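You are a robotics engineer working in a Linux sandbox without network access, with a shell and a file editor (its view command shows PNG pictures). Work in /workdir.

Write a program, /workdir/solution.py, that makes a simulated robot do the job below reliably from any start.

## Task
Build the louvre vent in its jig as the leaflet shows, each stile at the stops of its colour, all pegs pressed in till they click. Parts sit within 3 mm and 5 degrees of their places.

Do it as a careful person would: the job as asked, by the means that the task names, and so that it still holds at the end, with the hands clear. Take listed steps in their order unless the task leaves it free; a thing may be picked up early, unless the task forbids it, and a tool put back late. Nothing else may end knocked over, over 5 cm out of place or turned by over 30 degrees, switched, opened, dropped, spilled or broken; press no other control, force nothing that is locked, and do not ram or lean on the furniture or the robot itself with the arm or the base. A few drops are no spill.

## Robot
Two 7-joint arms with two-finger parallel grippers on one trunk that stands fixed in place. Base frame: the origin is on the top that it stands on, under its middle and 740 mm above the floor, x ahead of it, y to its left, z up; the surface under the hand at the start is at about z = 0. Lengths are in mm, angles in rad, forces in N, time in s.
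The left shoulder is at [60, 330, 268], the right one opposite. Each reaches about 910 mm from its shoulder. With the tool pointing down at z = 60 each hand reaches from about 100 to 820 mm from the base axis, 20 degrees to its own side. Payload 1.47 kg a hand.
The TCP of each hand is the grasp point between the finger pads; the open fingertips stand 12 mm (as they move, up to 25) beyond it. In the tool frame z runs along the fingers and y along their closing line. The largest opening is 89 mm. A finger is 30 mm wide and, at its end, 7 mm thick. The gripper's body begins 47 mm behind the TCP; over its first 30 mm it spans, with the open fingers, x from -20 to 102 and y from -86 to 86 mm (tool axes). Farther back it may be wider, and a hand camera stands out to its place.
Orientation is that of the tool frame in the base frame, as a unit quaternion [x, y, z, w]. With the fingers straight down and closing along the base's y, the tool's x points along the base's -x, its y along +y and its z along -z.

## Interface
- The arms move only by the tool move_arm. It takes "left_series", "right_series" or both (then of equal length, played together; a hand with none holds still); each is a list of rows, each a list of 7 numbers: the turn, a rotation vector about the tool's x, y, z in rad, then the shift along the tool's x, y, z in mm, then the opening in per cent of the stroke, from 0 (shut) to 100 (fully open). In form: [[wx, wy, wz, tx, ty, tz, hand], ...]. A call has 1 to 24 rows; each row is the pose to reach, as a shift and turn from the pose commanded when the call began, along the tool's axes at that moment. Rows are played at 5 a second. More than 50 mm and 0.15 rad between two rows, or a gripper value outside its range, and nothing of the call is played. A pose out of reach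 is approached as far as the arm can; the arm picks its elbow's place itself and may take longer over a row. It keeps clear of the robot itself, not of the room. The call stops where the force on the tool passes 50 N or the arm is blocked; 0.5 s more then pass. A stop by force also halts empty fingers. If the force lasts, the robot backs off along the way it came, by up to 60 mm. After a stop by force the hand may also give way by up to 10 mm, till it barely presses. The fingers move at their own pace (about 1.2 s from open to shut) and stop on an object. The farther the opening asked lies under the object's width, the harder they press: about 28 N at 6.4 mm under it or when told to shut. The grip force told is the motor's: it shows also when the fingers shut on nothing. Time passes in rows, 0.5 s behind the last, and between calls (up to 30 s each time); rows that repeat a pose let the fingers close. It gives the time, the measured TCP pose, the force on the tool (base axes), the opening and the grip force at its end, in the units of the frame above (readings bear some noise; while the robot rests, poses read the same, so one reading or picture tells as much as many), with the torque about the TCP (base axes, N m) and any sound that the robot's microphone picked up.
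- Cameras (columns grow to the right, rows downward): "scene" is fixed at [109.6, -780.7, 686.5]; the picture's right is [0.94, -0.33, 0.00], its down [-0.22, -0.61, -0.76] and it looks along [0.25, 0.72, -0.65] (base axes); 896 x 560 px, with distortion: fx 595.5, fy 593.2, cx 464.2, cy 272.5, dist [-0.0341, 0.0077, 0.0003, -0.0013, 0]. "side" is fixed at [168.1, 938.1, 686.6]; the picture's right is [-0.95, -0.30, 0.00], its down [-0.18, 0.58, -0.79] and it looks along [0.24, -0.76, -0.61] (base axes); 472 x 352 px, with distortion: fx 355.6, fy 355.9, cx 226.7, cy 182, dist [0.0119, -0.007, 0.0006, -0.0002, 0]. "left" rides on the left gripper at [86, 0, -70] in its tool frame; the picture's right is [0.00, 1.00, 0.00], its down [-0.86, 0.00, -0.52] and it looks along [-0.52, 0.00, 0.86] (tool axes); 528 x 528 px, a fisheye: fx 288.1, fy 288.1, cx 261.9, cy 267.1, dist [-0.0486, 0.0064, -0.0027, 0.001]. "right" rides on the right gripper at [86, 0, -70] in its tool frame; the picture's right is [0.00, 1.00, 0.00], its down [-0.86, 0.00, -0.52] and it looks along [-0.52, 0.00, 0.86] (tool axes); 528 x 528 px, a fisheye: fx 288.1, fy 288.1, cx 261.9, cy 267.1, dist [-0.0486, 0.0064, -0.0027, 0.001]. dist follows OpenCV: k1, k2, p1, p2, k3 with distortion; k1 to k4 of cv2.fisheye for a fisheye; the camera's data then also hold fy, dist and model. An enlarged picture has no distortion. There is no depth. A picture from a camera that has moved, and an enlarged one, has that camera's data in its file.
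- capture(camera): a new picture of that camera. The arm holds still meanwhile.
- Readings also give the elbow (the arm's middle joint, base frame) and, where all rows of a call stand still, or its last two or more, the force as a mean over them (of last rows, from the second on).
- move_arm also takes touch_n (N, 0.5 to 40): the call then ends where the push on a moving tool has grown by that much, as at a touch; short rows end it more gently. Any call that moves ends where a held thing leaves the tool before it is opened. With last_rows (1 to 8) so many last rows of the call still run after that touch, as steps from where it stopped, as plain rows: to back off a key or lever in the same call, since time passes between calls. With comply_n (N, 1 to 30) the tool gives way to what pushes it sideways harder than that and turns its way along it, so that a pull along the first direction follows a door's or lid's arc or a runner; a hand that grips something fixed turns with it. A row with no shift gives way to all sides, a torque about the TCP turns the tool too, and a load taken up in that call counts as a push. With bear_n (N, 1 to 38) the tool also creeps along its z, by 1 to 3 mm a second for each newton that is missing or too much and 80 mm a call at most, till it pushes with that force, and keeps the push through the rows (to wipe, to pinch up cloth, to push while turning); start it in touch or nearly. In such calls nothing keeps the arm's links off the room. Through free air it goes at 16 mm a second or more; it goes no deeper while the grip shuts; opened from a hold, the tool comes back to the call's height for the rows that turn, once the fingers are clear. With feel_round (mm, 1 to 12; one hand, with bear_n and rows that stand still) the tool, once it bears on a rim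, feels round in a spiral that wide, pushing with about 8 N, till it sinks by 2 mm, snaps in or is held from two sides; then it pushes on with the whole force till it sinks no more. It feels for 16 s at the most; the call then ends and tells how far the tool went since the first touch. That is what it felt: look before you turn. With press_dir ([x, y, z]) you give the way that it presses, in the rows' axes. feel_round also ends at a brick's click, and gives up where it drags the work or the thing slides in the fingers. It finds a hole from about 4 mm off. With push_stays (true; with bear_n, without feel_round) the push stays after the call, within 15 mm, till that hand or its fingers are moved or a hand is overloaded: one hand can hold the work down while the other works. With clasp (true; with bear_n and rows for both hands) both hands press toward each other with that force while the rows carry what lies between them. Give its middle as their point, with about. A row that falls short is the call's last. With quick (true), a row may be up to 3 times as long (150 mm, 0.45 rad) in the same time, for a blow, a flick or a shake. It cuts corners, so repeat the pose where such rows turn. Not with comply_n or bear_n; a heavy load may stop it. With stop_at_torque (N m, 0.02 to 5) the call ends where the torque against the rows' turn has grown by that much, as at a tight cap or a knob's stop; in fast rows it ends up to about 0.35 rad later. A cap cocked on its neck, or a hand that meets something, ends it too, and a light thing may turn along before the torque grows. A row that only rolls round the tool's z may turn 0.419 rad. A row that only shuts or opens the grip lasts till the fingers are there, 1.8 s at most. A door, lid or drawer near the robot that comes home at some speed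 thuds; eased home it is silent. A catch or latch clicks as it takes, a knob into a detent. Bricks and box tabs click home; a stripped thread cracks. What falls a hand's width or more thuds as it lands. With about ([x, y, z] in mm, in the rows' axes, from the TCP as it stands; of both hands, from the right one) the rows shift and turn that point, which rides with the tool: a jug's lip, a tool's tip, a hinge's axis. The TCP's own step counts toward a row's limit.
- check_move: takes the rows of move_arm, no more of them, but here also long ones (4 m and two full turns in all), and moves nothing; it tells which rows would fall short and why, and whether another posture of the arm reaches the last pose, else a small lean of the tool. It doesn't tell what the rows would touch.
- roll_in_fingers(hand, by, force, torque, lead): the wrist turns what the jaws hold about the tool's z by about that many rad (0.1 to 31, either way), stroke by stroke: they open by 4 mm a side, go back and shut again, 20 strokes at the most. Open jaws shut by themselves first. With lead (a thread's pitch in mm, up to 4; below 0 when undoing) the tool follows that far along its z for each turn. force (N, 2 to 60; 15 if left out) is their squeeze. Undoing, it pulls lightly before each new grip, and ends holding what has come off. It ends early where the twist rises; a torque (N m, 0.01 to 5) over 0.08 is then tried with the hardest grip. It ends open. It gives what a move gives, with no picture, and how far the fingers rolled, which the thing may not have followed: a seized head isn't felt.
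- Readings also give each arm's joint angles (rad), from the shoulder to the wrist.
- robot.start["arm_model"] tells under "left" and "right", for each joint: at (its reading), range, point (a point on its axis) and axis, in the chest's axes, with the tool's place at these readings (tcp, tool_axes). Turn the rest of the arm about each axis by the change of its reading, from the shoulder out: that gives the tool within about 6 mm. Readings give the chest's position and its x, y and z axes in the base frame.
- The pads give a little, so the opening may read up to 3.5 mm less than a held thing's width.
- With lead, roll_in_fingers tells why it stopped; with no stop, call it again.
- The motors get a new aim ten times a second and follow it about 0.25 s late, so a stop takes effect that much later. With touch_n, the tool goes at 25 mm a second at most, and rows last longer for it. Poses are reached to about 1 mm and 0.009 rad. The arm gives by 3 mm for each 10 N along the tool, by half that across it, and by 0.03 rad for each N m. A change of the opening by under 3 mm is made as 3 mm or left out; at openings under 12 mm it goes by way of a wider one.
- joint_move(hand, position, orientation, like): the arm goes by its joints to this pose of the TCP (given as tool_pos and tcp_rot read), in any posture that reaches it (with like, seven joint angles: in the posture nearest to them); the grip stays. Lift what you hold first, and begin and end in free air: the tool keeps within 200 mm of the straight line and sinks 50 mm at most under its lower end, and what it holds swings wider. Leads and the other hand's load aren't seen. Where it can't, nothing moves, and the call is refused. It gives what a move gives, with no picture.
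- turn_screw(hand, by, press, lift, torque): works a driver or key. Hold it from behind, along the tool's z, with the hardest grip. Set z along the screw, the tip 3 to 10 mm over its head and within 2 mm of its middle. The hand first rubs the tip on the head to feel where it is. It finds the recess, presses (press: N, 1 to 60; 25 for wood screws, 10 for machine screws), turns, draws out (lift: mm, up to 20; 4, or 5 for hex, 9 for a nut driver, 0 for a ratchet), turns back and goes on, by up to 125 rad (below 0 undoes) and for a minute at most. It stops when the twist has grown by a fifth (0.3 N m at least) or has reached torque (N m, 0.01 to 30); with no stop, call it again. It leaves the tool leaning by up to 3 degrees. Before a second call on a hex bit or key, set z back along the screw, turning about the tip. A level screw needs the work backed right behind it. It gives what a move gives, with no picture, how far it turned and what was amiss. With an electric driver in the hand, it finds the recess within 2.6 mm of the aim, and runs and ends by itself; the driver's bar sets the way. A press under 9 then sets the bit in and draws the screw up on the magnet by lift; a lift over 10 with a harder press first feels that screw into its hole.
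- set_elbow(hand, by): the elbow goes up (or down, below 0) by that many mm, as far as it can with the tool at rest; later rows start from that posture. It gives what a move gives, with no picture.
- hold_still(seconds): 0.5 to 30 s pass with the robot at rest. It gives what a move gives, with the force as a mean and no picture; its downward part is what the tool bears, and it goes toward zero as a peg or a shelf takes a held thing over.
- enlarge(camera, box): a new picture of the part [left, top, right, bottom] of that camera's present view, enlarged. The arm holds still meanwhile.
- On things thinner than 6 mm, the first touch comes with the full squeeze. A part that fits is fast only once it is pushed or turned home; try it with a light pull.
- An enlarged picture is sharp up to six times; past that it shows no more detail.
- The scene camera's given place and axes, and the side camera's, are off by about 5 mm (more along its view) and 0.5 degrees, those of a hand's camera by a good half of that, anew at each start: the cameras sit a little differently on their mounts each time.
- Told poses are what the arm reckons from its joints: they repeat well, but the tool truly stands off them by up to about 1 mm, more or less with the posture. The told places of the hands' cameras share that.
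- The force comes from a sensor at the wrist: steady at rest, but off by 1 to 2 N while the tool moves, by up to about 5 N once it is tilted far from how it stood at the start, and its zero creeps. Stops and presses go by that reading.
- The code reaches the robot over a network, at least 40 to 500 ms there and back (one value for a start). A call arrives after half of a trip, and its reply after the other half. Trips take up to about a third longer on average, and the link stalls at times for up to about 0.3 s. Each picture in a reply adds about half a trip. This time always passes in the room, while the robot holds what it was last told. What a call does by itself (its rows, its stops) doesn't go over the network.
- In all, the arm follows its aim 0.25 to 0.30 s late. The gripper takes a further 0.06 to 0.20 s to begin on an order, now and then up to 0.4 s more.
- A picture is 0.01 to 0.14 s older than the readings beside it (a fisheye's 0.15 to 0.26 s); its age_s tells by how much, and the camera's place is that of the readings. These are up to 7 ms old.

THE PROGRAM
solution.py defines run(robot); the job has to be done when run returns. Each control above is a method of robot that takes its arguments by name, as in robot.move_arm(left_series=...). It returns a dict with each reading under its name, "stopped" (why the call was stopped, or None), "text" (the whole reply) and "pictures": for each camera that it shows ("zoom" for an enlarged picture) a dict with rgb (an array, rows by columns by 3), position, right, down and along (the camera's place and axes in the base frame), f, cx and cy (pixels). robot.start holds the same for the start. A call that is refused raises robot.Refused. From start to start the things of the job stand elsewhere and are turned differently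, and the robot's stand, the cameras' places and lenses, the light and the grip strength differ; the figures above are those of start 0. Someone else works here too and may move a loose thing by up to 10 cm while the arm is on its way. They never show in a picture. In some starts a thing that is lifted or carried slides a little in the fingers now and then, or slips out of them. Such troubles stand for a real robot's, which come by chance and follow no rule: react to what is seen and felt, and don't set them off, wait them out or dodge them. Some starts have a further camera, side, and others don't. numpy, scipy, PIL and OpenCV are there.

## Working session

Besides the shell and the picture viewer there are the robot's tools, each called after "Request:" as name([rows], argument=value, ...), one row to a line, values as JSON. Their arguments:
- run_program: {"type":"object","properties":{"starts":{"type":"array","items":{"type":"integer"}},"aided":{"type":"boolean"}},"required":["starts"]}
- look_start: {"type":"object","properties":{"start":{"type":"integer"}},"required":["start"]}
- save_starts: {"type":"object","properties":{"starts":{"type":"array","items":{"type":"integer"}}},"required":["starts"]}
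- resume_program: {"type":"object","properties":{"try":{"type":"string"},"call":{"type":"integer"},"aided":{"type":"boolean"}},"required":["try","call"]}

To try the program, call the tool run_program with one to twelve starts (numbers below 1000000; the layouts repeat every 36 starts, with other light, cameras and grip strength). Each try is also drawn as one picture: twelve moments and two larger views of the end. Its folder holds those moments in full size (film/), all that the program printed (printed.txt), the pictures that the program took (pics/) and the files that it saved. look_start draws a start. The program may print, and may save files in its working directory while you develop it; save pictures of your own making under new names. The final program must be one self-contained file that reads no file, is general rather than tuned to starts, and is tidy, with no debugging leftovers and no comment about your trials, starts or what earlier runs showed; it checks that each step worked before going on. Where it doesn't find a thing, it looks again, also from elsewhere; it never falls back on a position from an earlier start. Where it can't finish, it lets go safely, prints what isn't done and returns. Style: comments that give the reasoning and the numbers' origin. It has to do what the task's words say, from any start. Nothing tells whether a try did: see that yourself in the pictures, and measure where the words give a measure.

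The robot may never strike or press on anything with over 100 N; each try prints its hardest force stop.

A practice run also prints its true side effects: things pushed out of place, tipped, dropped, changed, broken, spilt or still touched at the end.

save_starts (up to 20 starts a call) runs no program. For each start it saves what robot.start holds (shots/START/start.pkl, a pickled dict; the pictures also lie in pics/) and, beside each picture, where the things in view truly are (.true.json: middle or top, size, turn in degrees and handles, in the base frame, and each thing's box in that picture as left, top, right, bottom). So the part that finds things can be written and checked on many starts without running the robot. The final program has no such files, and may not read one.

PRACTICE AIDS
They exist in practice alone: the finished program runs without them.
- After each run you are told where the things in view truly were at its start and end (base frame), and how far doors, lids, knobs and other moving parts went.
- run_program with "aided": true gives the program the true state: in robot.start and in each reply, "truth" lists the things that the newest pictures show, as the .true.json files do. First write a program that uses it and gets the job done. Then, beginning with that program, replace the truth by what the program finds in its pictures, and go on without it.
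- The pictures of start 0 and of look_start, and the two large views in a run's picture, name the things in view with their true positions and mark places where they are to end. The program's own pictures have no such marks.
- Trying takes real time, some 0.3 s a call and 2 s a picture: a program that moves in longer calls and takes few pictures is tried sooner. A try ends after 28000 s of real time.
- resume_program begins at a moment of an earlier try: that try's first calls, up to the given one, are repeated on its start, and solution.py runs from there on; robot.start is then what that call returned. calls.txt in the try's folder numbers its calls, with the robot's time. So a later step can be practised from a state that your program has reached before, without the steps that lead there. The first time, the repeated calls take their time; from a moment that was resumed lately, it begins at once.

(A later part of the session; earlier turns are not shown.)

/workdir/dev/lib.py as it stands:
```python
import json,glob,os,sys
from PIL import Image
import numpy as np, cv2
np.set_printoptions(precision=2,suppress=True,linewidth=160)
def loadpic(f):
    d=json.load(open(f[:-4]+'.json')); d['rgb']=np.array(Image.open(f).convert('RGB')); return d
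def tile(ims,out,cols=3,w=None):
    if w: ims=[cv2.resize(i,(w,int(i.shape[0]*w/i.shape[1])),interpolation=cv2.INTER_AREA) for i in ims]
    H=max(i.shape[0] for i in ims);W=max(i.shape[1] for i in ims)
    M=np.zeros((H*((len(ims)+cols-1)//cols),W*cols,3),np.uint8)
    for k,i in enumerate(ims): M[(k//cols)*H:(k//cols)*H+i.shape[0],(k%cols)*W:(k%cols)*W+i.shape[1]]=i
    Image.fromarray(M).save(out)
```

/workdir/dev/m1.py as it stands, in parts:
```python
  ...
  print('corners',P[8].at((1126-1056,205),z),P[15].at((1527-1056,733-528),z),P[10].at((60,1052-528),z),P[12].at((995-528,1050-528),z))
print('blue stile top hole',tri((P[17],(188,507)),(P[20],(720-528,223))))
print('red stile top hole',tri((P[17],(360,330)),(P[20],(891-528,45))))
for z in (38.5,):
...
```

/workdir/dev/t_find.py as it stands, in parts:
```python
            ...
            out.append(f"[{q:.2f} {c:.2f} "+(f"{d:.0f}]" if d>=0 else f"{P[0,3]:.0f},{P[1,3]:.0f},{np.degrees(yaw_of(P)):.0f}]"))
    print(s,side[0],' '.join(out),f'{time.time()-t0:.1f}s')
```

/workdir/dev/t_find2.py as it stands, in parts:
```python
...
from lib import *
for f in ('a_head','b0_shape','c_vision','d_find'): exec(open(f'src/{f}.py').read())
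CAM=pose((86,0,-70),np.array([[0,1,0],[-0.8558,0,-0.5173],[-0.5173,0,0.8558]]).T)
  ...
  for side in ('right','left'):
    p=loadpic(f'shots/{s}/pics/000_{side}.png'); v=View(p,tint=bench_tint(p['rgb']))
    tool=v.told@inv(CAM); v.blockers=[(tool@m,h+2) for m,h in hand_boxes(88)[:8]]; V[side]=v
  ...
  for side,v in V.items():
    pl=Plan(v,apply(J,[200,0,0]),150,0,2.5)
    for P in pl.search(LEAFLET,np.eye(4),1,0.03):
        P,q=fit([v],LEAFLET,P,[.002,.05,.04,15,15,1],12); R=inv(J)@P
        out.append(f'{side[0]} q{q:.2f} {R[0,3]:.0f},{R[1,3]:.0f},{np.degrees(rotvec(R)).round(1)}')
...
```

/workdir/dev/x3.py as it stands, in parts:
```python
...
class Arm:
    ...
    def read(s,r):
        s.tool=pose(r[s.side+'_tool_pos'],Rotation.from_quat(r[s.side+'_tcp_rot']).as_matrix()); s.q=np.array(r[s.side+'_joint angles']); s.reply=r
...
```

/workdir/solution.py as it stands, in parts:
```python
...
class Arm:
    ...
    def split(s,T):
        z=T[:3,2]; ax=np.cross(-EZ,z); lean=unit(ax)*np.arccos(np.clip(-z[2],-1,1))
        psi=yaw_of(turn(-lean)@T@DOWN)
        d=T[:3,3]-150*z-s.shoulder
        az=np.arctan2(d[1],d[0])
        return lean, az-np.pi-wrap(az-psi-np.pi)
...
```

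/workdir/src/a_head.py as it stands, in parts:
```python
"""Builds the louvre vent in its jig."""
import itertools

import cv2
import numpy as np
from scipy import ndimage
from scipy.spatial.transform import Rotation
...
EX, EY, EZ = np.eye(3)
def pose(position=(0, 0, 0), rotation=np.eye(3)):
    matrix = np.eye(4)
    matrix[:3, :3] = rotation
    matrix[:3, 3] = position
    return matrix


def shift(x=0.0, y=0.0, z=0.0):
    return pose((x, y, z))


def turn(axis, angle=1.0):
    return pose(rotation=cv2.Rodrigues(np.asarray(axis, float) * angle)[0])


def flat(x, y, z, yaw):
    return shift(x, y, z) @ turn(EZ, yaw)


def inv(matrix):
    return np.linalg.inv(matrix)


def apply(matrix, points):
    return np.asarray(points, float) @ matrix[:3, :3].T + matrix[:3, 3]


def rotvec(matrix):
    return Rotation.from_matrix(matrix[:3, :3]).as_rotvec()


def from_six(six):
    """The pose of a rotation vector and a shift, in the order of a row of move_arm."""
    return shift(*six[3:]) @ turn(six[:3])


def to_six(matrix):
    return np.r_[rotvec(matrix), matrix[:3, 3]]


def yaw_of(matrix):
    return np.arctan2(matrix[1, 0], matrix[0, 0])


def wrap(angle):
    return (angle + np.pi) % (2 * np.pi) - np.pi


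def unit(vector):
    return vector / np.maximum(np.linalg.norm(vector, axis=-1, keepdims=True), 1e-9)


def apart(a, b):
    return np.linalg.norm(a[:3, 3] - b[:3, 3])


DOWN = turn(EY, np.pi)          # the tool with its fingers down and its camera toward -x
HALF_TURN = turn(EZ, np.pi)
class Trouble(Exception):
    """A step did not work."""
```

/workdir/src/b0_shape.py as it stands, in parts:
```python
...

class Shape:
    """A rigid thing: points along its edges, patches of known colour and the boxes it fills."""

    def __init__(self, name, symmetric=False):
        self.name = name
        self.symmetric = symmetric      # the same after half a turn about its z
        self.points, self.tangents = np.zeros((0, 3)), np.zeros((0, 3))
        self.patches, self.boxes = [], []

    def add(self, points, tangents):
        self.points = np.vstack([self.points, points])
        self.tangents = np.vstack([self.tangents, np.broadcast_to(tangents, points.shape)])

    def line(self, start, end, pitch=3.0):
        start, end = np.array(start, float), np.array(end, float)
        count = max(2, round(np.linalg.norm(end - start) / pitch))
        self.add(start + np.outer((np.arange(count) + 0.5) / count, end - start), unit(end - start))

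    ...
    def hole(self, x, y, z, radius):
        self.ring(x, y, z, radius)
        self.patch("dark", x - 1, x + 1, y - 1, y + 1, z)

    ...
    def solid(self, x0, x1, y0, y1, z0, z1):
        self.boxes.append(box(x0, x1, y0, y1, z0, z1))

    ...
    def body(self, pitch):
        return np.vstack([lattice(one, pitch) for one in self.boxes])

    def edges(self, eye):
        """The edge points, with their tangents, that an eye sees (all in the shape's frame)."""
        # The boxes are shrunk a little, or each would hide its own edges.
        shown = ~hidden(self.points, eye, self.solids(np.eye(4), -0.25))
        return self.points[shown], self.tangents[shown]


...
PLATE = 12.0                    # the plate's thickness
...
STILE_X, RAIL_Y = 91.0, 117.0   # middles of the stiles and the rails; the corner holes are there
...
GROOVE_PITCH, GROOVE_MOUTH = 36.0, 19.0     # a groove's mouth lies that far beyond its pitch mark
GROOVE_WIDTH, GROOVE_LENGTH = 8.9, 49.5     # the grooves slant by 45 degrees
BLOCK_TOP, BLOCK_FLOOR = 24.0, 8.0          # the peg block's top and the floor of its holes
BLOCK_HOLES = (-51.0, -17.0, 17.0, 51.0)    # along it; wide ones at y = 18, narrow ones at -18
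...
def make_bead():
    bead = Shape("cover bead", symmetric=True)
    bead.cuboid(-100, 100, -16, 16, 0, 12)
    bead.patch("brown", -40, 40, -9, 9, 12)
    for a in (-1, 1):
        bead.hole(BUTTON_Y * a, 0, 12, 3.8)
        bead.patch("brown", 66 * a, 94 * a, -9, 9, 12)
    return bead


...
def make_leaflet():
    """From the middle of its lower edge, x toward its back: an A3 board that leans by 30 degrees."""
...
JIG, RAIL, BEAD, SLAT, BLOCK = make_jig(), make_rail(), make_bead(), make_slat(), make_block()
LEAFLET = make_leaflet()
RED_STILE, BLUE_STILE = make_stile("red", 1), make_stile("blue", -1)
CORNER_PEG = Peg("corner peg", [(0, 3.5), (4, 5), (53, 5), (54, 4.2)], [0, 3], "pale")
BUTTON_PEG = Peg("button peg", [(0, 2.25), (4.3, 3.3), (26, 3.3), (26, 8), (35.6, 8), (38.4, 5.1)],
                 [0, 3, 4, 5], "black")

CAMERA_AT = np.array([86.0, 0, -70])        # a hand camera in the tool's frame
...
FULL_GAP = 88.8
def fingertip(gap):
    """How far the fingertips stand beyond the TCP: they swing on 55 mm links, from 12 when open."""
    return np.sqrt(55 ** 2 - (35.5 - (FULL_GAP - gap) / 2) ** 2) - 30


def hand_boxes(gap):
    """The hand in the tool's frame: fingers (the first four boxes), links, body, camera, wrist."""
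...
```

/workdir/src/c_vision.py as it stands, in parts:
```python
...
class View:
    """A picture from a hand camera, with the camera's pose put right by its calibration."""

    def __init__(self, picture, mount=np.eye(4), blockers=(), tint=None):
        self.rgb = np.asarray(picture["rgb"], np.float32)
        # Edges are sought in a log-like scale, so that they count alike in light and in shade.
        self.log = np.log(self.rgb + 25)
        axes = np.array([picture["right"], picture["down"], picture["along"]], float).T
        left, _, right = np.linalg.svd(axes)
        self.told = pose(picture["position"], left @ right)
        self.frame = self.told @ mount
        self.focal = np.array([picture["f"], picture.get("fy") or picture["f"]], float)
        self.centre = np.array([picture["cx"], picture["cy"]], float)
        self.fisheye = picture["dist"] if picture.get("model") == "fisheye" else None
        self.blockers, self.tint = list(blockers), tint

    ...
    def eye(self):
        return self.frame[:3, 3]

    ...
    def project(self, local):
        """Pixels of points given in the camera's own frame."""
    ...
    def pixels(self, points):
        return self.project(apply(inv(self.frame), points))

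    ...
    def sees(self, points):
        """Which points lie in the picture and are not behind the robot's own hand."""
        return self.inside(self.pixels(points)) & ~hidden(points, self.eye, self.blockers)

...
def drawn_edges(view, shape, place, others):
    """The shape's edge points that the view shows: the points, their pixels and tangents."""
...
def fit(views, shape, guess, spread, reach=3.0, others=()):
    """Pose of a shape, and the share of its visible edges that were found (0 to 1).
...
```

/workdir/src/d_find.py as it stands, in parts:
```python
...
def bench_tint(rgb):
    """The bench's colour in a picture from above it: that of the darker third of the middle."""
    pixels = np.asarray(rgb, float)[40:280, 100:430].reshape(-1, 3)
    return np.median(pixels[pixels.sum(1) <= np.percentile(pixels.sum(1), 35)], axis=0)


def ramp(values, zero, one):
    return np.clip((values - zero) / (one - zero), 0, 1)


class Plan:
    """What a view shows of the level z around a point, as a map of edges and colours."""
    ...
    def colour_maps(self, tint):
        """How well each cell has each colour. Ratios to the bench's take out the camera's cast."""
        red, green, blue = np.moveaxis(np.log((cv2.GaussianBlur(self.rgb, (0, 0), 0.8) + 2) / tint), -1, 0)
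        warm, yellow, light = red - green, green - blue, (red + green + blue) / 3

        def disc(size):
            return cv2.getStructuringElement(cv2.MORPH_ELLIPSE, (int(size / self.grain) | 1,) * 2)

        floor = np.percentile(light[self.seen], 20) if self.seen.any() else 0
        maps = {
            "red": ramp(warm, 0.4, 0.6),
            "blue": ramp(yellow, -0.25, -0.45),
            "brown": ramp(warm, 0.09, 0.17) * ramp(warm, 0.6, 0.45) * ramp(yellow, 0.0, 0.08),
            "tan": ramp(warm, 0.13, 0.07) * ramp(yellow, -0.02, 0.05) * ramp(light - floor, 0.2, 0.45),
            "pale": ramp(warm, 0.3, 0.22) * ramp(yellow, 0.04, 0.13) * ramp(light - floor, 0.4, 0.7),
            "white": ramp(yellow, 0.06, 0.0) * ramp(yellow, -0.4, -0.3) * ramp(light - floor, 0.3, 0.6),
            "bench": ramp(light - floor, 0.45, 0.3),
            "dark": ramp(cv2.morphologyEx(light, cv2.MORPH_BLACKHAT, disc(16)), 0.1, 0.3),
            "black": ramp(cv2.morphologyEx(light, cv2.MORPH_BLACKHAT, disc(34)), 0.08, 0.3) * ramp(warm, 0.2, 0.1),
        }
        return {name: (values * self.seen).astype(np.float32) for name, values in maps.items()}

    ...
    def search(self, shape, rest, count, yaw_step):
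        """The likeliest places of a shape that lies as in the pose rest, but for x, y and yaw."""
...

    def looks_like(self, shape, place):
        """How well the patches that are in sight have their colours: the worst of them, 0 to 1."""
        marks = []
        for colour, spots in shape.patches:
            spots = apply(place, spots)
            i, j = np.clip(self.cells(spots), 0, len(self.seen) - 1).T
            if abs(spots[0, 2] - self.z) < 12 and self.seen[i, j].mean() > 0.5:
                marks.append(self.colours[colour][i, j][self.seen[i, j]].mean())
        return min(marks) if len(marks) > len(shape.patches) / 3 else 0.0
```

View /workdir/pics/m1.png

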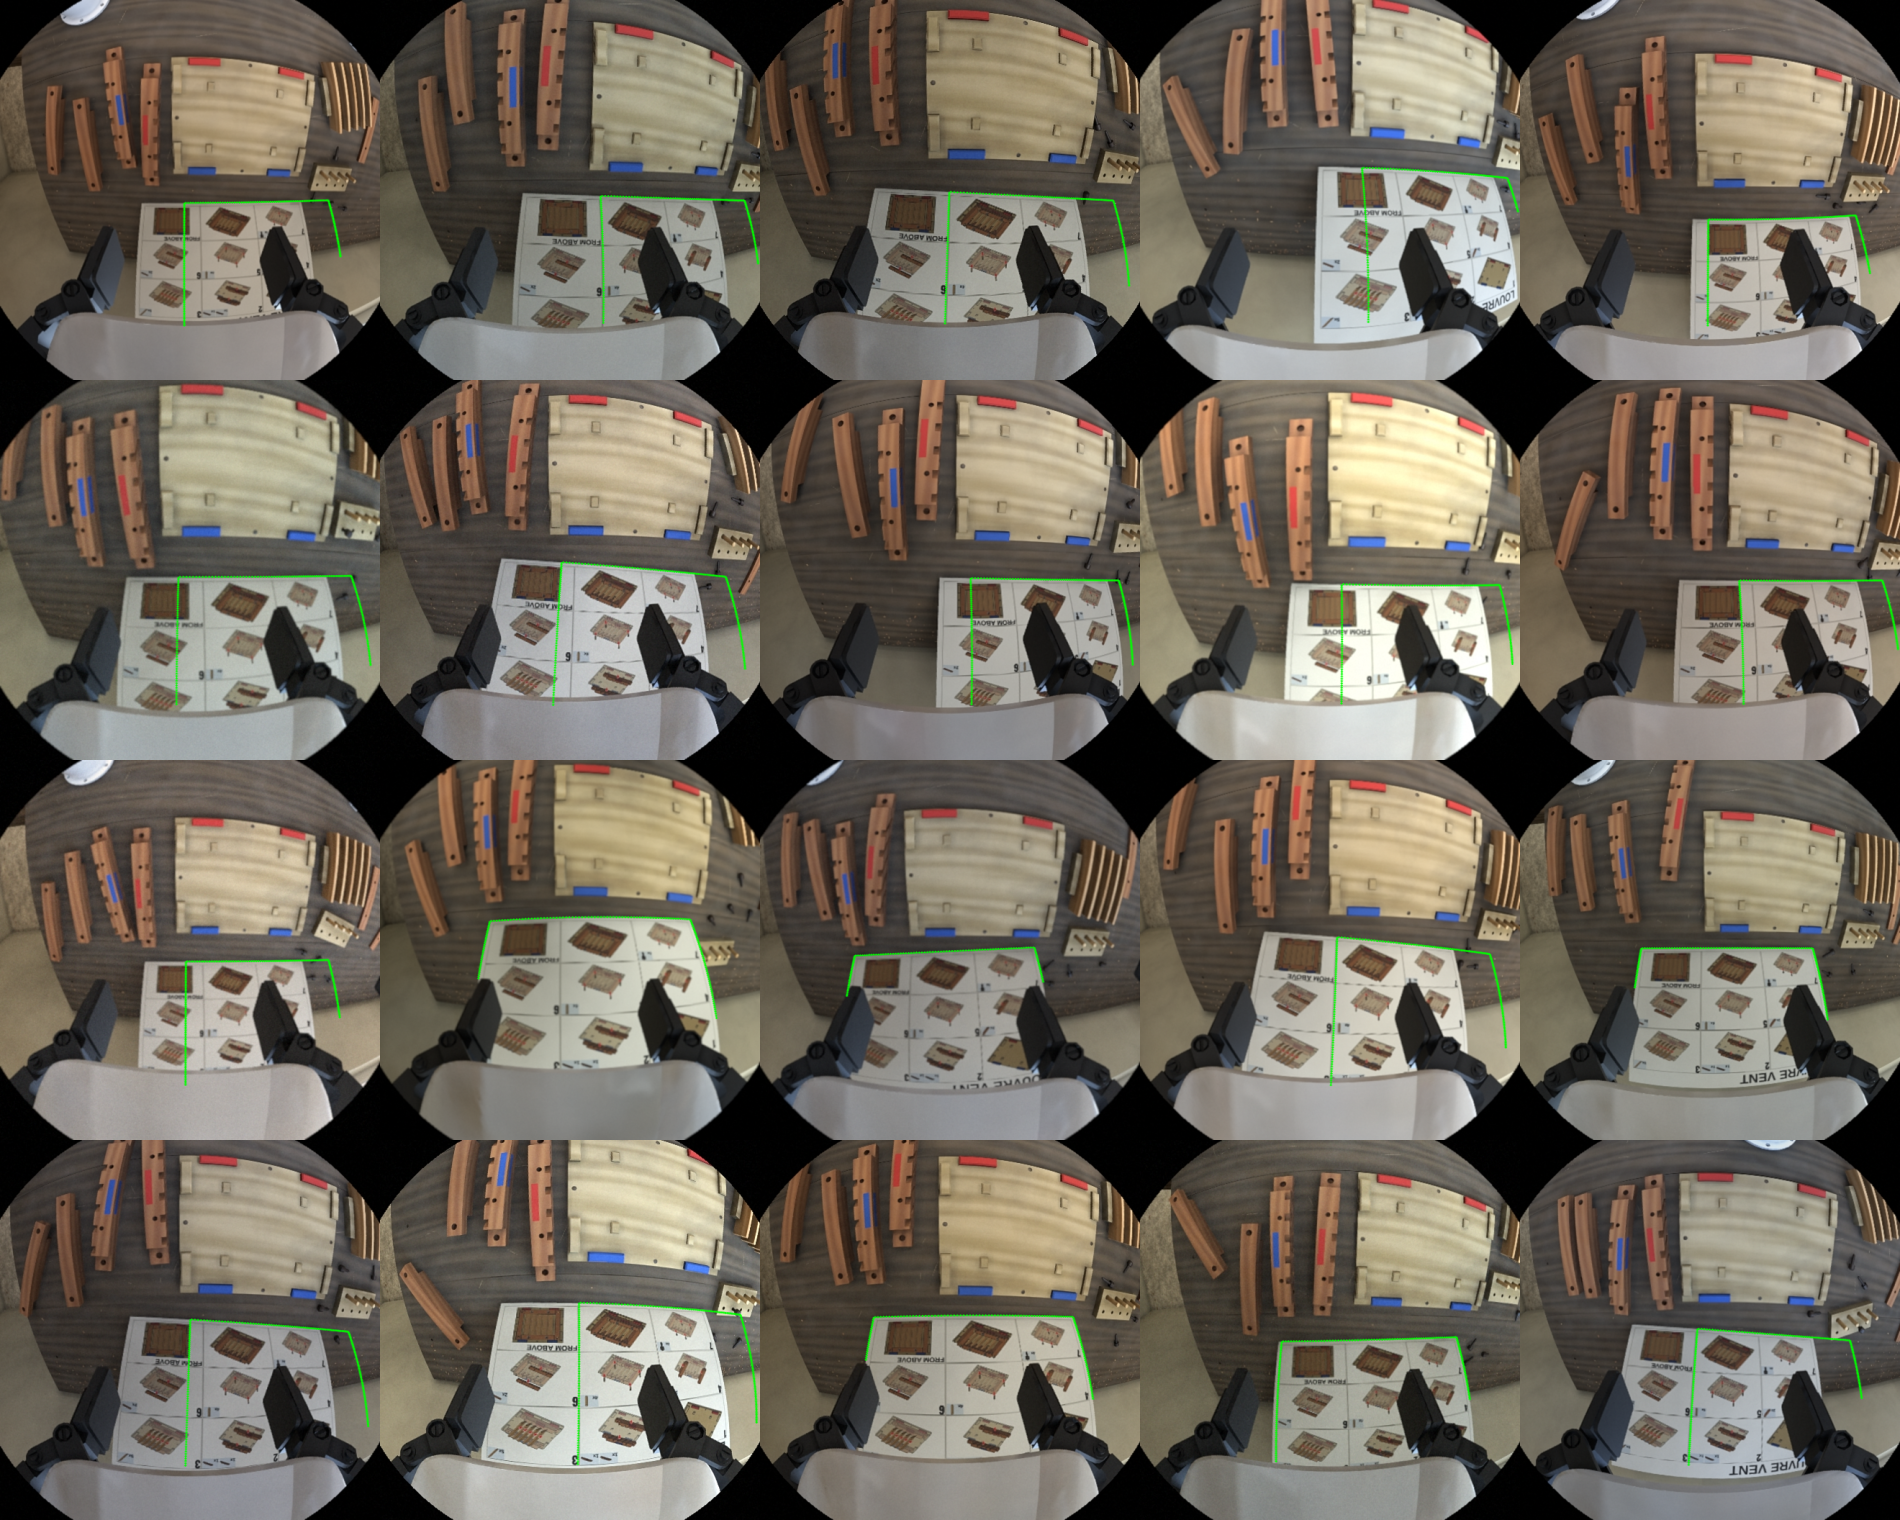

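```bash
cd /workdir; sed -i 's/apply(J,\[200,0,0\]),150,0,2.5/apply(J,[200,0,0]),360,0,3.0/; s/15,15,1\],12)/20,20,1],18)/' dev/t_find2.py; python3 dev/t_find2.py $(seq 0 19)
cat > dev/t_find3.py <<'E'
import sys,time; sys.path.insert(0,'dev')
from lib import *
for f in ('a_head','b0_shape','c_vision','d_find'): exec(open(f'src/{f}.py').read())
CAM=pose((86,0,-70),np.array([[0,1,0],[-0.8558,0,-0.5173],[-0.5173,0,0.8558]]).T)
rest=shift(0,0,8)@turn(EY,np.radians(79))@shift(0,0,-26)@shift(0,0,0); rest=shift(7,0,0)@rest
ims=[]
for s in map(int,sys.argv[1:]):
    side='left'
    p=loadpic(f'shots/{s}/pics/000_{side}.png'); v=View(p,tint=bench_tint(p['rgb']))
    tool=v.told@inv(CAM); v.blockers=[(tool@m,h+2) for m,h in hand_boxes(88)[:8]]
    t0=time.time()
    pl=Plan(v,v.eye+[170,0,0],220,6,1.25); out=[]; im=cv2.resize(p['rgb'],None,fx=2,fy=2)
    for k,P in enumerate(pl.search(BUTTON_PEG,rest,8,0.13)):
        P,q=fit([v],BUTTON_PEG,P,[.1,.05,.01,2,2,2],2); c=pl.looks_like(BUTTON_PEG,P)
        out.append(f'[{q:.2f} {c:.2f}]')
        a,b=(v.pixels(apply(P,[[0,0,38],[0,0,0]]))*2).astype(int)
        cv2.arrowedLine(im,tuple(a+[0,14]),tuple(b+[0,14]),(0,255,0),1); cv2.putText(im,str(k),tuple(a+[5,-10]),0,0.6,(255,255,0),1)
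    print(s,*out,f'{time.time()-t0:.1f}')
    ims.append(im[200:760,300:900])
tile(ims,'pics/m2.png',4,480)
E
python3 dev/t_find3.py $(seq 0 11)
```

```text
0 jig 365,18,-0.1 | r q0.98 204,-24,[-0.2 -0.1  0.5] | l q0.90 198,-28,[-0.6 -0.7  0. ]
1 jig 367,13,-0.5 | r q0.96 183,-63,[ 0.2  0.  -2.1] | l q0.92 182,-56,[ 0.4  0.6 -2.2]
2 jig 368,12,-0.1 | r q0.98 197,-49,[-0.1 -0.6 -3.4] | l q0.92 190,-45,[-0.2  0.2 -3.5]
3 jig 310,11,-0.1 | r q0.87 190,3,[ 0.  -0.8 -0.8] | l q0.96 193,7,[-0.2 -0.5 -1.3]
4 jig 360,14,0.1 | r q0.94 218,44,[ 0.1 -2.2 -0.6] | l q0.94 217,47,[-0.  -0.8 -1.3]
5 jig 361,18,0.0 | r q0.94 208,-17,[-0.3 -0.3  0.1] | l q0.95 210,-22,[-0.4 -0.3 -0.2]
6 jig 366,14,-0.2 | r q0.99 191,-41,[ 0.1 -0.  -4.6] | l q0.89 192,-47,[ 0.1  0.3 -4.7]
7 jig 360,16,0.0 | r q0.96 212,28,[-0.1 -0.4 -1.4] | l q0.94 214,25,[-0.3 -1.  -2. ]
8 jig 366,13,-0.1 | r q0.96 208,-10,[ 0.   0.1 -1.5] | l q0.92 209,-6,[-0.1 -2.4 -2. ]
9 jig 366,20,0.1 | r q0.97 200,-31,[-0.4 -0.2 -0.7] | l q0.93 197,-36,[-0.5 -0.4 -0.7]
10 jig 364,13,-0.0 | r q0.94 203,-24,[-0.4  0.4  0.1] | l q0.77 210,-25,[-0.3 -3.9  0.2]
11 jig 313,-334,0.1 | r q0.96 168,-76,[-0.2  0.3  1.4] | l q0.50 169,45,[-0.2 -3.1  1.1]
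12 jig 362,12,-0.0 | r q0.92 168,-87,[ 0.2 -3.7  3.1] | l q0.89 175,-85,[-0.   1.3  2.9]
13 jig 363,11,-0.1 | r q0.98 179,-71,[-0.2 -0.1 -5.2] | l q0.83 186,-66,[-0.2 -0.3 -5.4]
14 jig 362,65,0.3 | r q0.94 171,-93,[ 0.1 -1.7 -0.2] | l q0.68 349,-1,[   0.2   -0.1 -123.6]
15 jig 362,17,-0.1 | r q0.96 188,-42,[-0.1 -0.9 -3.5] | l q0.86 189,-42,[-0.3 -0.5 -4.2]
16 jig 313,64,0.0 | r q0.96 204,-67,[-0.1 -0.5 -0.8] | l q0.87 204,-81,[-0.2  1.2 -0.9]
17 jig 364,14,0.0 | r q0.99 168,-75,[-0.3 -0.3  0.6] | l q0.88 177,-89,[-0.4 -0.3  0.3]
18 jig 370,14,-0.3 | r q0.97 208,-98,[-0.2 -0.4  1.7] | l q0.89 201,-99,[-0.6 -0.2  1.4]
19 jig 311,-336,-0.1 | r q0.81 200,-62,[-0.6 -7.  -4.6] | l q0.43 210,73,[-0.3  1.1 -5. ]
0 [0.67 0.93] [0.45 0.00] [0.53 1.00] [0.43 0.05] [0.38 0.12] [0.45 0.99] [0.64 0.57] [0.33 0.57] 0.5
1 [0.62 0.71] [0.50 1.00] [0.65 0.98] [0.48 0.70] [0.41 1.00] [0.70 1.00] [0.54 0.00] [0.51 0.02] 0.5
2 [0.78 1.00] [0.77 0.00] [0.69 0.00] [0.62 1.00] [0.39 1.00] [0.45 0.89] [0.53 1.00] [0.66 1.00] 0.4
3 [0.48 0.43] [0.50 1.00] [0.56 1.00] [0.56 1.00] [0.30 0.64] [0.36 0.00] [0.29 0.78] [0.32 0.00] 0.5
4 [0.74 1.00] [0.72 1.00] [0.47 0.06] [0.59 0.84] [0.40 0.41] [0.44 0.32] [0.40 0.36] [0.39 1.00] 0.4
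5 [0.72 1.00] [0.66 1.00] [0.81 0.94] [0.48 0.19] [0.38 1.00] [0.55 1.00] [0.53 1.00] [0.50 0.00] 0.4
6 [0.78 1.00] [0.60 1.00] [0.61 1.00] [0.54 1.00] [0.48 1.00] [0.43 1.00] [0.49 0.04] [0.51 1.00] 0.4
7 [0.51 0.35] [0.51 0.00] [0.63 1.00] [0.43 0.67] [0.82 1.00] [0.46 0.65] [0.37 0.92] [0.37 0.95] 0.4
8 [0.80 0.92] [0.45 1.00] [0.58 0.77] [0.55 0.00] [0.65 0.98] [0.44 0.67] [0.81 0.81] [0.49 0.45] 0.4
9 [0.55 1.00] [0.52 0.27] [0.52 0.56] [0.43 1.00] [0.55 0.02] [0.61 1.00] [0.52 0.06] [0.54 1.00] 0.5
10 [0.73 1.00] [0.64 1.00] [0.72 1.00] [0.53 1.00] [0.47 0.09] [0.42 0.03] [0.49 1.00] [0.36 0.42] 0.4
11 [0.80 1.00] [0.78 0.56] [0.84 0.65] [0.82 0.75] [0.56 0.61] [0.51 1.00] [0.51 0.93] [0.42 1.00] 0.5
```

View /workdir/pics/m2.png

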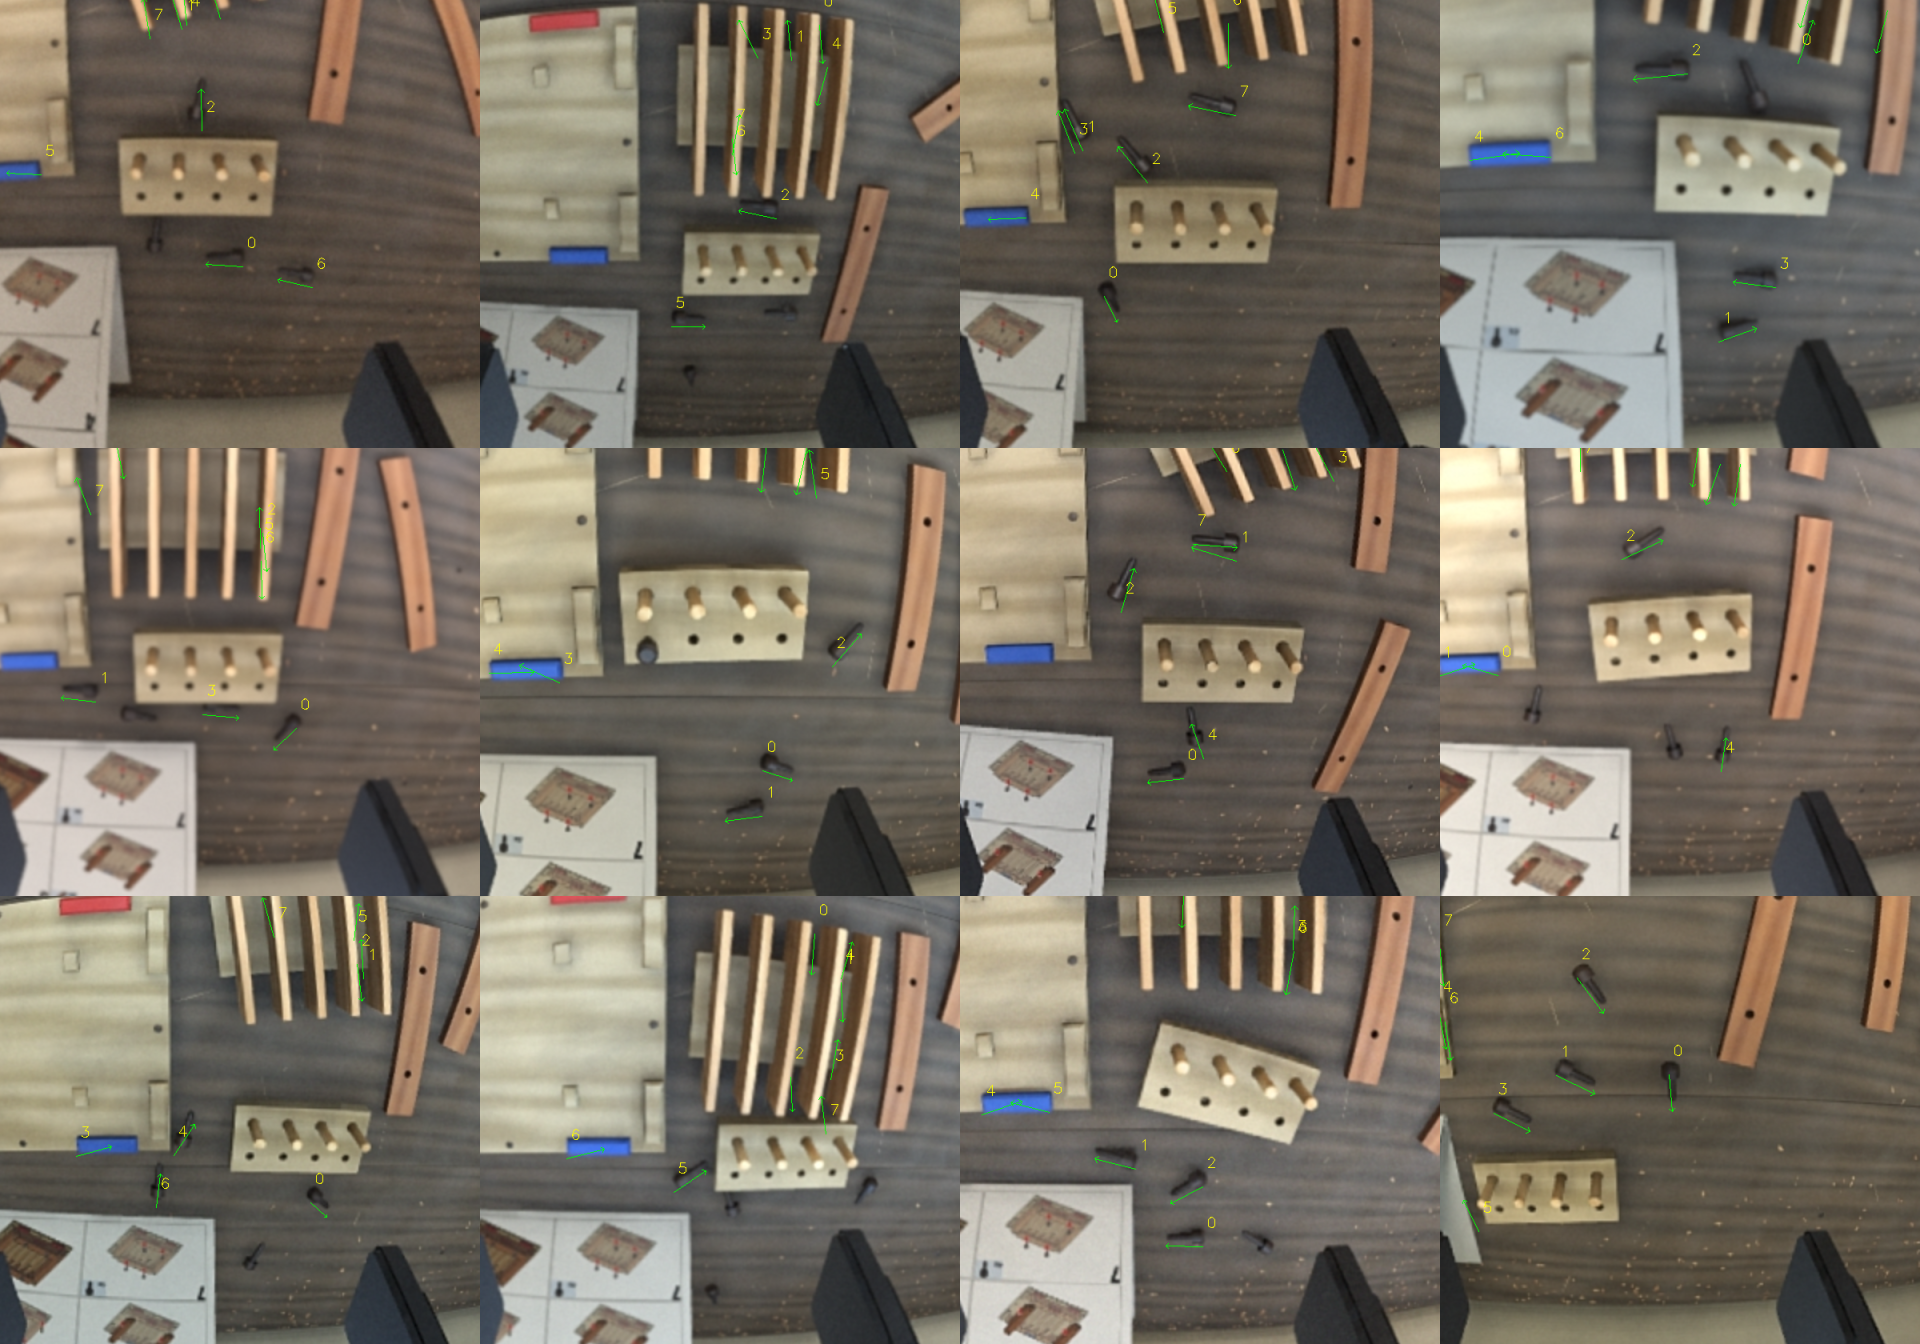

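```bash
cd /workdir; cat runs/005_start0/pics/095_zoom.json; echo; cat runs/005_start0/pics/058_left.json; echo; cat dev/x3.py | head -40; python3 - <<'E'
import pickle
d=pickle.load(open('shots/0/start.pkl','rb'))
print(d.keys()); print(d['arm_model']['left']); print({k:(v if k!='rgb' else 0) for k,v in d['pictures']['left'].items()})
E
grep -i -m5 "short" runs/006_start0/printed.txt | cut -c1-700
```

```text
{"position": [596.9, 369.0, 175.9], "right": [-0.9999, -0.0161, -0.0025], "down": [-0.0163, 0.9948, 0.1004], "along": [0.0009, 0.1005, -0.9949], "f": 1696.0, "cx": 251.1, "cy": 283.0, "age_s": 0.192}
{"position": [364.6, 84.1, 331.7], "right": [1.0, 0.0005, -0.0001], "down": [0.0006, -0.98, 0.1987], "along": [0.0001, -0.1987, -0.98], "f": 288.1, "cx": 261.9, "cy": 267.1, "fy": 288.1, "dist": [-0.0486, 0.0064, -0.0027, 0.001], "model": "fisheye", "age_s": 0.184}

CAMERA=np.array([86,0,-70.])
class Arm:
    def __init__(s,robot,side):
        s.robot=robot; s.side=side; s.read(robot.start); s.aim=s.tool.copy(); s.gap=88.8
        m=robot.start['arm_model'][side]; s.shoulder=np.array(m['point'][0])
    def read(s,r):
        s.tool=pose(r[s.side+'_tool_pos'],Rotation.from_quat(r[s.side+'_tcp_rot']).as_matrix()); s.q=np.array(r[s.side+'_joint angles']); s.reply=r
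    def split(s,T):
        z=T[:3,2]; ax=np.cross(-EZ,z); lean=unit(ax)*np.arccos(np.clip(-z[2],-1,1))
        psi=yaw_of(turn(-lean)@T@DOWN)
        d=T[:3,3]-150*z-s.shoulder
        az=np.arctan2(d[1],d[0])
        return lean, az-np.pi-wrap(az-psi-np.pi)
    def go(s,T):
        l0,y0=s.split(s.aim); l1,y1=s.split(T)
        n=int(np.ceil(max(apart(s.aim,T)/40,(np.linalg.norm(l1-l0)+abs(y1-y0))/0.14,1)))
        P=[shift(*(s.aim[:3,3]*(1-f)+T[:3,3]*f))@turn(l0*(1-f)+l1*f)@turn(EZ,y0*(1-f)+y1*f)@DOWN for f in np.arange(1,n+1)/n]
        for k in range(0,n,20):
            rows=[[*map(float,to_six(inv(s.aim)@p)),s.gap/0.888] for p in P[k:k+20]]
            s.read(s.robot.move_arm(**{s.side+'_series':rows})); s.aim=P[k:k+20][-1]
        print(s.side,n,np.round(to_six(inv(T)@s.tool),3),s.q,s.reply['stopped'])
def viewpose(target,dist,yaw,lean):
    # camera 'lean' rad off vertical, tool yaw
    R=turn(EZ,yaw)@turn(EY,np.radians(31.2)-lean)@DOWN
    along=R[:3,:3]@np.array([-0.518,0,0.855])
    return pose(np.array(target)-dist*along-R[:3,:3]@CAMERA,R[:3,:3])

def run(robot):
    R=Arm(robot,'right'); L=Arm(robot,'left')
    def elbow(A):
        t=A.reply['clock']; r=robot.set_elbow(hand=A.side,by=150); A.read(r); print('elbow',A.q,np.round(to_six(inv(A.aim)@A.tool),3),r['clock']-t,r['stopped'],r['text'][:100].split('clock')[0])
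    def chk(A,T):
        r=robot.check_move(**{A.side+'_series':[[*map(float,to_six(inv(A.aim)@T)),50]]}); print('check',r['text'])
    L.gap=R.gap=20
    R.go(flat(250,-520,300,-np.pi)@DOWN); elbow(R)
    L.go(flat(330,380,200,-np.pi)@DOWN); elbow(L)
    chk(L,flat(206,409,30,-np.pi)@DOWN); chk(L,flat(236,333,56,-np.pi)@DOWN); chk(L,flat(200,333,56,-np.pi)@DOWN)
    L.go(flat(206,409,170,-np.pi)@DOWN); L.go(flat(206,409,90,-np.pi)@DOWN); robot.capture(camera='side')
    L.go(flat(206,409,170,-np.pi)@DOWN); L.go(flat(236,333,170,-np.pi)@DOWN); L.go(flat(236,333,85,-np.pi)@DOWN); L.go(flat(236,333,170,-np.pi)@DOWN)
dict_keys(['stopped', 'text', 'clock', 'left_tool_pos', 'left_tcp_rot', 'left_force', 'left_torque', 'left_finger_gap', 'left_gripper_force', 'left_joint angles', 'left_elbow', 'right_tool_pos', 'right_tcp_rot', 'right_force', 'right_torque', 'right_finger_gap', 'right_gripper_force', 'right_joint angles', 'right_elbow', 'chest position', 'chest axes', 'pictures', 'arm_model'])
{'at': [1.11719, -0.50056, -0.71611, 2.05076, -0.32254, 1.48911, -2.64819], 'range': [[-3.05433, 3.05433], [-2.02458, 2.05949], [-3.05433, 3.05433], [-0.05236, 3.15905], [-3.05433, 3.05433], [-1.65806, 3.10669], [-3.05433, 3.05433]], 'point': [[60.0, 330.0, 0.0], [60.0, 330.0, 0.0], [-1.6, 456.4, 257.1], [44.6, 440.3, 276.1], [362.2, 297.4, 320.6], [362.2, 297.4, 320.6], [429.0, 261.6, 223.4]], 'axis': [[0.0, 0.0, -1.0], [0.8988, 0.4383, 0.0], [0.2104, -0.4314, -0.8773], [0.4257, 0.8483, -0.3151], [-0.8778, 0.4717, 0.084], [0.4734, 0.8808, 0.0009], [0.0016, -0.0019, 1.0]], 'slides': [False, False, False, False, False, False, False], 'tcp': [428.8, 261.9, 73.6], 'tool_axes': [[-1.0, -0.0003, 0.0016], [-0.0003, 1.0, 0.0019], [-0.0016, 0.0019, -1.0]]}
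{'position': array([342.4, 262.5, 412. ]), 'right': array([-2.0e-04,  1.0e+00,  2.6e-03]), 'down': array([ 0.8568, -0.0011,  0.5157]), 'along': array([ 0.5157,  0.0024, -0.8568]), 'f': 288.1, 'cx': 261.9, 'cy': 267.1, 'fy': 288.1, 'dist': array([-0.0486,  0.0064, -0.0027,  0.001 ]), 'model': 'fisheye', 'age_s': 0.19, 'rgb': 0}
check left hand would fall short: row 1 (row 1: joint 4 at its end (1 is at the shoulder); short by 12.0 mm and 0.0 rad; another posture of the arm reaches the last pose)
check left hand would fall short: row 1 (row 1: joint 2, 4 at its end (1 is at the shoulder); short by 26.0 mm and 0.0 rad; another posture of the arm reaches the last pose)
```

```bash
cd /workdir; cat > src/e_arm.py <<'E'

# ---------------------------------------------------------------------------------------------
# One arm. It takes and gives poses in the jig's frame, once it has been told where that is.
# ---------------------------------------------------------------------------------------------

class Arm:
    WRIST = 220.0       # the wrist lies about this far behind the TCP
    GIVE = np.array([0.15, 0.15, 0.3])      # mm for each newton, along the tool's axes

    def __init__(self, robot, side):
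        self.robot, self.side = robot, side
        self.origin, self.mount, self.calibrated = np.eye(4), np.eye(4), False
        self.read(robot.start)
        self.aim, self.trust, self.opening = self.told, 1, self.gap
        chest = pose(robot.start["chest position"], np.array(robot.start["chest axes"]).T)
        self.told_shoulder = apply(chest, robot.start["arm_model"][side]["point"][1])
        picture = robot.start["pictures"][side]
        self.tint = bench_tint(picture["rgb"])
        self.first_view = self.view_of(picture)
        self.camera = inv(self.told) @ self.first_view.told
        self.load = self.grip = None        # the thing in the fingers, and the tool's pose in it

    def read(self, reply):
        def reading(name):
            return np.array(reply[f"{self.side}_{name}"], float)

        self.told = pose(reading("tool_pos"), Rotation.from_quat(reading("tcp_rot")).as_matrix())
        self.force, self.gap, self.elbow = reading("force"), float(reading("finger_gap")), reading("elbow")
        self.stopped, self.said = reply["stopped"], reply["text"]

    @property
    def tool(self):
        return inv(self.origin) @ self.told

    @property
    def aimed(self):
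        return inv(self.origin) @ self.aim

    @property
    def shoulder(self):
        return apply(inv(self.origin), self.told_shoulder)

    def posture(self, tool):
        """The tool's lean, its yaw, the last joint's twist, and the wrist as seen from the shoulder.

        The last joint ends where the camera points back at the shoulder, so the yaw is counted
        on from the opposite side: a way between two such yaws never passes that end.
        """
        fingers = tool[:3, 2]
        lean = unit(np.cross(-EZ, fingers)) * np.arccos(np.clip(-fingers[2], -1, 1))
        wrist = tool[:3, 3] - self.WRIST * fingers - self.shoulder
        outward = np.arctan2(wrist[1], wrist[0]) - np.pi
        twist = wrap(yaw_of(turn(-lean) @ tool @ DOWN) - outward)
        return lean, outward + twist, twist, wrist

    def strain(self, tool):
        """How awkward a pose is: 0 in the middle of the arm's ranges, infinite well outside."""
        _, _, twist, wrist = self.posture(tool)
        out, far = np.hypot(*wrist[:2]), np.linalg.norm(wrist)
        # check_move finds an upright tool in reach from about 190 to 710 mm off the shoulder.
        if out < 165 or far > 745 or abs(twist) > 2.9:
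            return np.inf
        return max(0, 250 - out) / 20 + max(0, far - 620) / 30 + max(0, abs(twist) - 2) * 3 + abs(twist) / 10

    def between(self, poses, stride, swing):
        """Poses from the first to the last, by way of the others, at most stride mm and swing rad apart."""
        path = []
        for start, end in zip(poses, poses[1:]):
            (lean0, yaw0), (lean1, yaw1) = self.posture(start)[:2], self.posture(end)[:2]
            angle = np.hypot(np.linalg.norm(lean1 - lean0) * 1.3, yaw1 - yaw0)
            count = int(np.ceil(max(apart(start, end) / stride, angle / swing, 1)))
            for part in np.arange(1, count + 1) / count:
                path.append(pose(start[:3, 3] + part * (end[:3, 3] - start[:3, 3]))
                            @ turn(lean0 + part * (lean1 - lean0))
                            @ turn(EZ, yaw0 + part * (yaw1 - yaw0)) @ DOWN)
        return path

    def rows(self, path):
        rows = [[*to_six(inv(self.aimed) @ tool).tolist(), min(100.0, self.opening / FULL_GAP * 100)]
                for tool in path]
        return {self.side + "_series": rows}

    def reaches(self, poses):
        path = self.between([self.aimed, *poses], 2000, 1.2)
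        try:
            return "fall short" not in self.robot.check_move(**self.rows(path))["text"]
        except self.robot.Refused:
            return False

    def move(self, *poses, opening=None, stride=40.0, **how):
        """Go through the poses. False if a touch or a force stopped the arm."""
        self.opening = self.opening if opening is None else float(opening)
        path = self.between([self.aimed, *poses], stride, 0.12)
        for first in range(0, len(path), 24):
            part = path[first:first + 24]
            self.read(self.robot.move_arm(**self.rows(part), **how))
            # Rows count from the last aim, which is not told. It is known as long as moves run
            # to their end; after a stop it is guessed from the pose and the force. Each pose
            # reached in free air then refines it: their mean evens out the joints' coarse steps.
            self.aim = self.origin @ part[-1]
            if self.stopped or "bear_n" in how:
                self.aim, self.trust = self.told @ shift(*(-self.GIVE * (self.force @ self.told[:3, :3]))), 0
            elif apart(self.aim, self.told) > 4 and np.linalg.norm(self.force) < 6:
                self.aim, self.trust = self.told, 0
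            elif np.linalg.norm(self.force) < 3 and not how:
                self.trust = min(self.trust + 1, 6)
                self.aim = self.aim @ from_six(to_six(inv(self.aim) @ self.told) / self.trust)
            if self.stopped:
                return False
        return True

    def set_gap(self, opening):
        self.move(self.aimed, opening=opening)

    def raise_elbow(self):
        """Turns of the tool drag the elbow aside and down, until joints come to their ends."""
        wrist = apply(self.told, (0, 0, -self.WRIST)) - self.told_shoulder
        elbow = self.elbow - self.told_shoulder
        if abs(unit(np.cross(EZ, wrist)) @ unit(elbow - unit(wrist) * (unit(wrist) @ elbow))) > 0.35:
            self.read(self.robot.set_elbow(hand=self.side, by=250))

    def view_of(self, picture):
        fingers = [(self.tool @ middle, half + 1.0) for middle, half in hand_boxes(self.gap)[:8]]
        return View(picture, inv(self.origin), self.mount, fingers, self.tint)

    def look(self, points=None):
        """A new picture; an enlarged one of the points, if some are given."""
        if points is None:
            return self.view_of(self.robot.capture(camera=self.side)["pictures"][self.side])
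        pixels = self.first_view.project(apply(inv(self.tool @ self.camera), points))
        width = self.first_view.rgb.shape[1]
        half = np.clip(np.ptp(pixels, axis=0).max() / 2 + 15, width / 12, width / 3)
        middle = np.clip((pixels.min(0) + pixels.max(0)) / 2, half + 1, width - half - 1)
        frame = np.round(np.r_[middle - half, middle + half]).astype(int).tolist()
        return self.view_of(self.robot.enlarge(camera=self.side, box=frame)["pictures"]["zoom"])

E
python3 - <<'E'
s=open('src/c_vision.py').read()
s=s.replace("def __init__(self, picture, mount=np.eye(4), blockers=(), tint=None):","def __init__(self, picture, world, mount, blockers, tint):").replace("self.frame = self.told @ mount","self.frame = world @ self.told @ mount")
open('src/c_vision.py','w').write(s)
s=open('src/b0_shape.py').read()
s=s.replace('''        self.patches, self.boxes = [], []
''','''        self.patches, self.boxes = [], []
''').replace('''    def edges(self, eye):
        """The edge points, with''','''    @functools.cached_property
    def skin(self):
        """Points all over its surface, to measure distances from."""
        points = self.body(4.0 if self.radius < 170 else 10.0)
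        return points[distances(points, self.boxes) > -0.01]

    @functools.cached_property
    def radius(self):
        return np.linalg.norm(self.body(1e4), axis=1).max()

    @functools.cached_property
    def middle(self):
        corners = self.body(1e4)
        return (corners.min(0) + corners.max(0)) / 2

    def edges(self, eye):
        """The edge points, with''').replace('''class Shape:''','''def distances(points, boxes):
    """How far each point is from the nearest of the boxes; below 0 inside one."""
    nearest = np.full(len(points), np.inf)
    for middle, half in boxes:
        out = np.abs(apply(inv(middle), points)) - half
        nearest = np.minimum(nearest, np.linalg.norm(np.maximum(out, 0), axis=1) + np.minimum(out.max(1), 0))
    return nearest


class Shape:''')
s=s.replace('''LEAFLET = make_leaflet()
''','''LEAFLET = make_leaflet()
POST = Shape("post")                        # an arm's foot, or the camera's pole between them
POST.solid(-62, 62, -45, 45, 0, 340)
POST.solid(-45, 45, -62, 62, 0, 340)
''')
open('src/b0_shape.py','w').write(s)
s=open('src/a_head.py').read()
s=s.replace("import itertools\n","import functools\nimport itertools\nfrom collections import namedtuple\n").replace("from scipy import ndimage","from scipy import ndimage, optimize")
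s=s.replace('''DOWN = turn(EY''','''def angle_apart(a, b):
    return np.linalg.norm(rotvec(inv(a) @ b))


DOWN = turn(EY''')
open('src/a_head.py','w').write(s)
s=open('src/d_find.py').read()
s=s.replace('''        maps = {
''','''        # The bench's own brightness near each cell: a mean over the cells that are about as dark.
        bench = (self.seen & (np.abs(light - floor) < 0.35)).astype(np.float32)
        total, weight = (cv2.GaussianBlur(values, (0, 0), 20 / self.grain) for values in (light * bench, bench))
        shade = (total + 0.01 * floor) / (weight + 0.01) - light
        maps = {
''').replace('''"black": ramp(cv2.morphologyEx(light, cv2.MORPH_BLACKHAT, disc(34)), 0.08, 0.3) * ramp(warm, 0.2, 0.1),''','''"black": ramp(shade, 0.03, 0.2) * ramp(warm, 0.2, 0.1) * ramp(yellow, -0.45, -0.3),''')
open('src/d_find.py','w').write(s)
E
cat > src/f_bench.py <<'E'

# ---------------------------------------------------------------------------------------------
# The bench: what stands on it, and how a hand gets about without touching it
# ---------------------------------------------------------------------------------------------

class Thing:
    def __init__(self, shape, place, fixed=False):
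        self.shape, self.place = shape, place
        self.fixed = fixed      # part of the room, or already in its place in the vent

    @property
    def middle(self):
        return apply(self.place, self.shape.middle)

    def solids(self, grow=0.0):
        return self.shape.solids(self.place, grow)


# How a thing can rest: its pose but for x, y and yaw, the height of its top, and the share of its
# edges that a true find shows (look-alikes stay below it).
Rest = namedtuple("Rest", "pose top share")
RESTS = {
    RED_STILE: [Rest(np.eye(4), 40, 0.6)],
    BLUE_STILE: [Rest(np.eye(4), 40, 0.6)],
    RAIL: [Rest(np.eye(4), 40, 0.72)],
    SLAT: [Rest(shift(z=30), 52, 0.66)],
    BLOCK: [Rest(np.eye(4), BLOCK_TOP, 0.6)],
    BEAD: [Rest(np.eye(4), 12, 0.75)],
    CORNER_PEG: [],
    BUTTON_PEG: [Rest(shift(7, 0, 7.85) @ turn(EY, np.radians(79)) @ shift(z=-26), 6, 0.6)],
}
KIT = {RED_STILE: 1, BLUE_STILE: 1, RAIL: 2, SLAT: 5, BLOCK: 1, BEAD: 2, CORNER_PEG: 4, BUTTON_PEG: 4}


def in_axes_of(place, turns, shifts):
    """A spread that is given about and along the bench's axes, in the axes of a thing."""
    mix = place[:3, :3].T ** 2
    return np.sqrt(np.r_[mix @ np.square(turns), mix @ np.square(shifts)])


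class Bench:
    def __init__(self, robot):
        self.arms = [Arm(robot, side) for side in ("right", "left")]
        self.active = None
        self.things = []

    def all(self, shape, fixed=None):
        return [thing for thing in self.things if thing.shape is shape and fixed in (None, thing.fixed)]

    def solids(self, *but):
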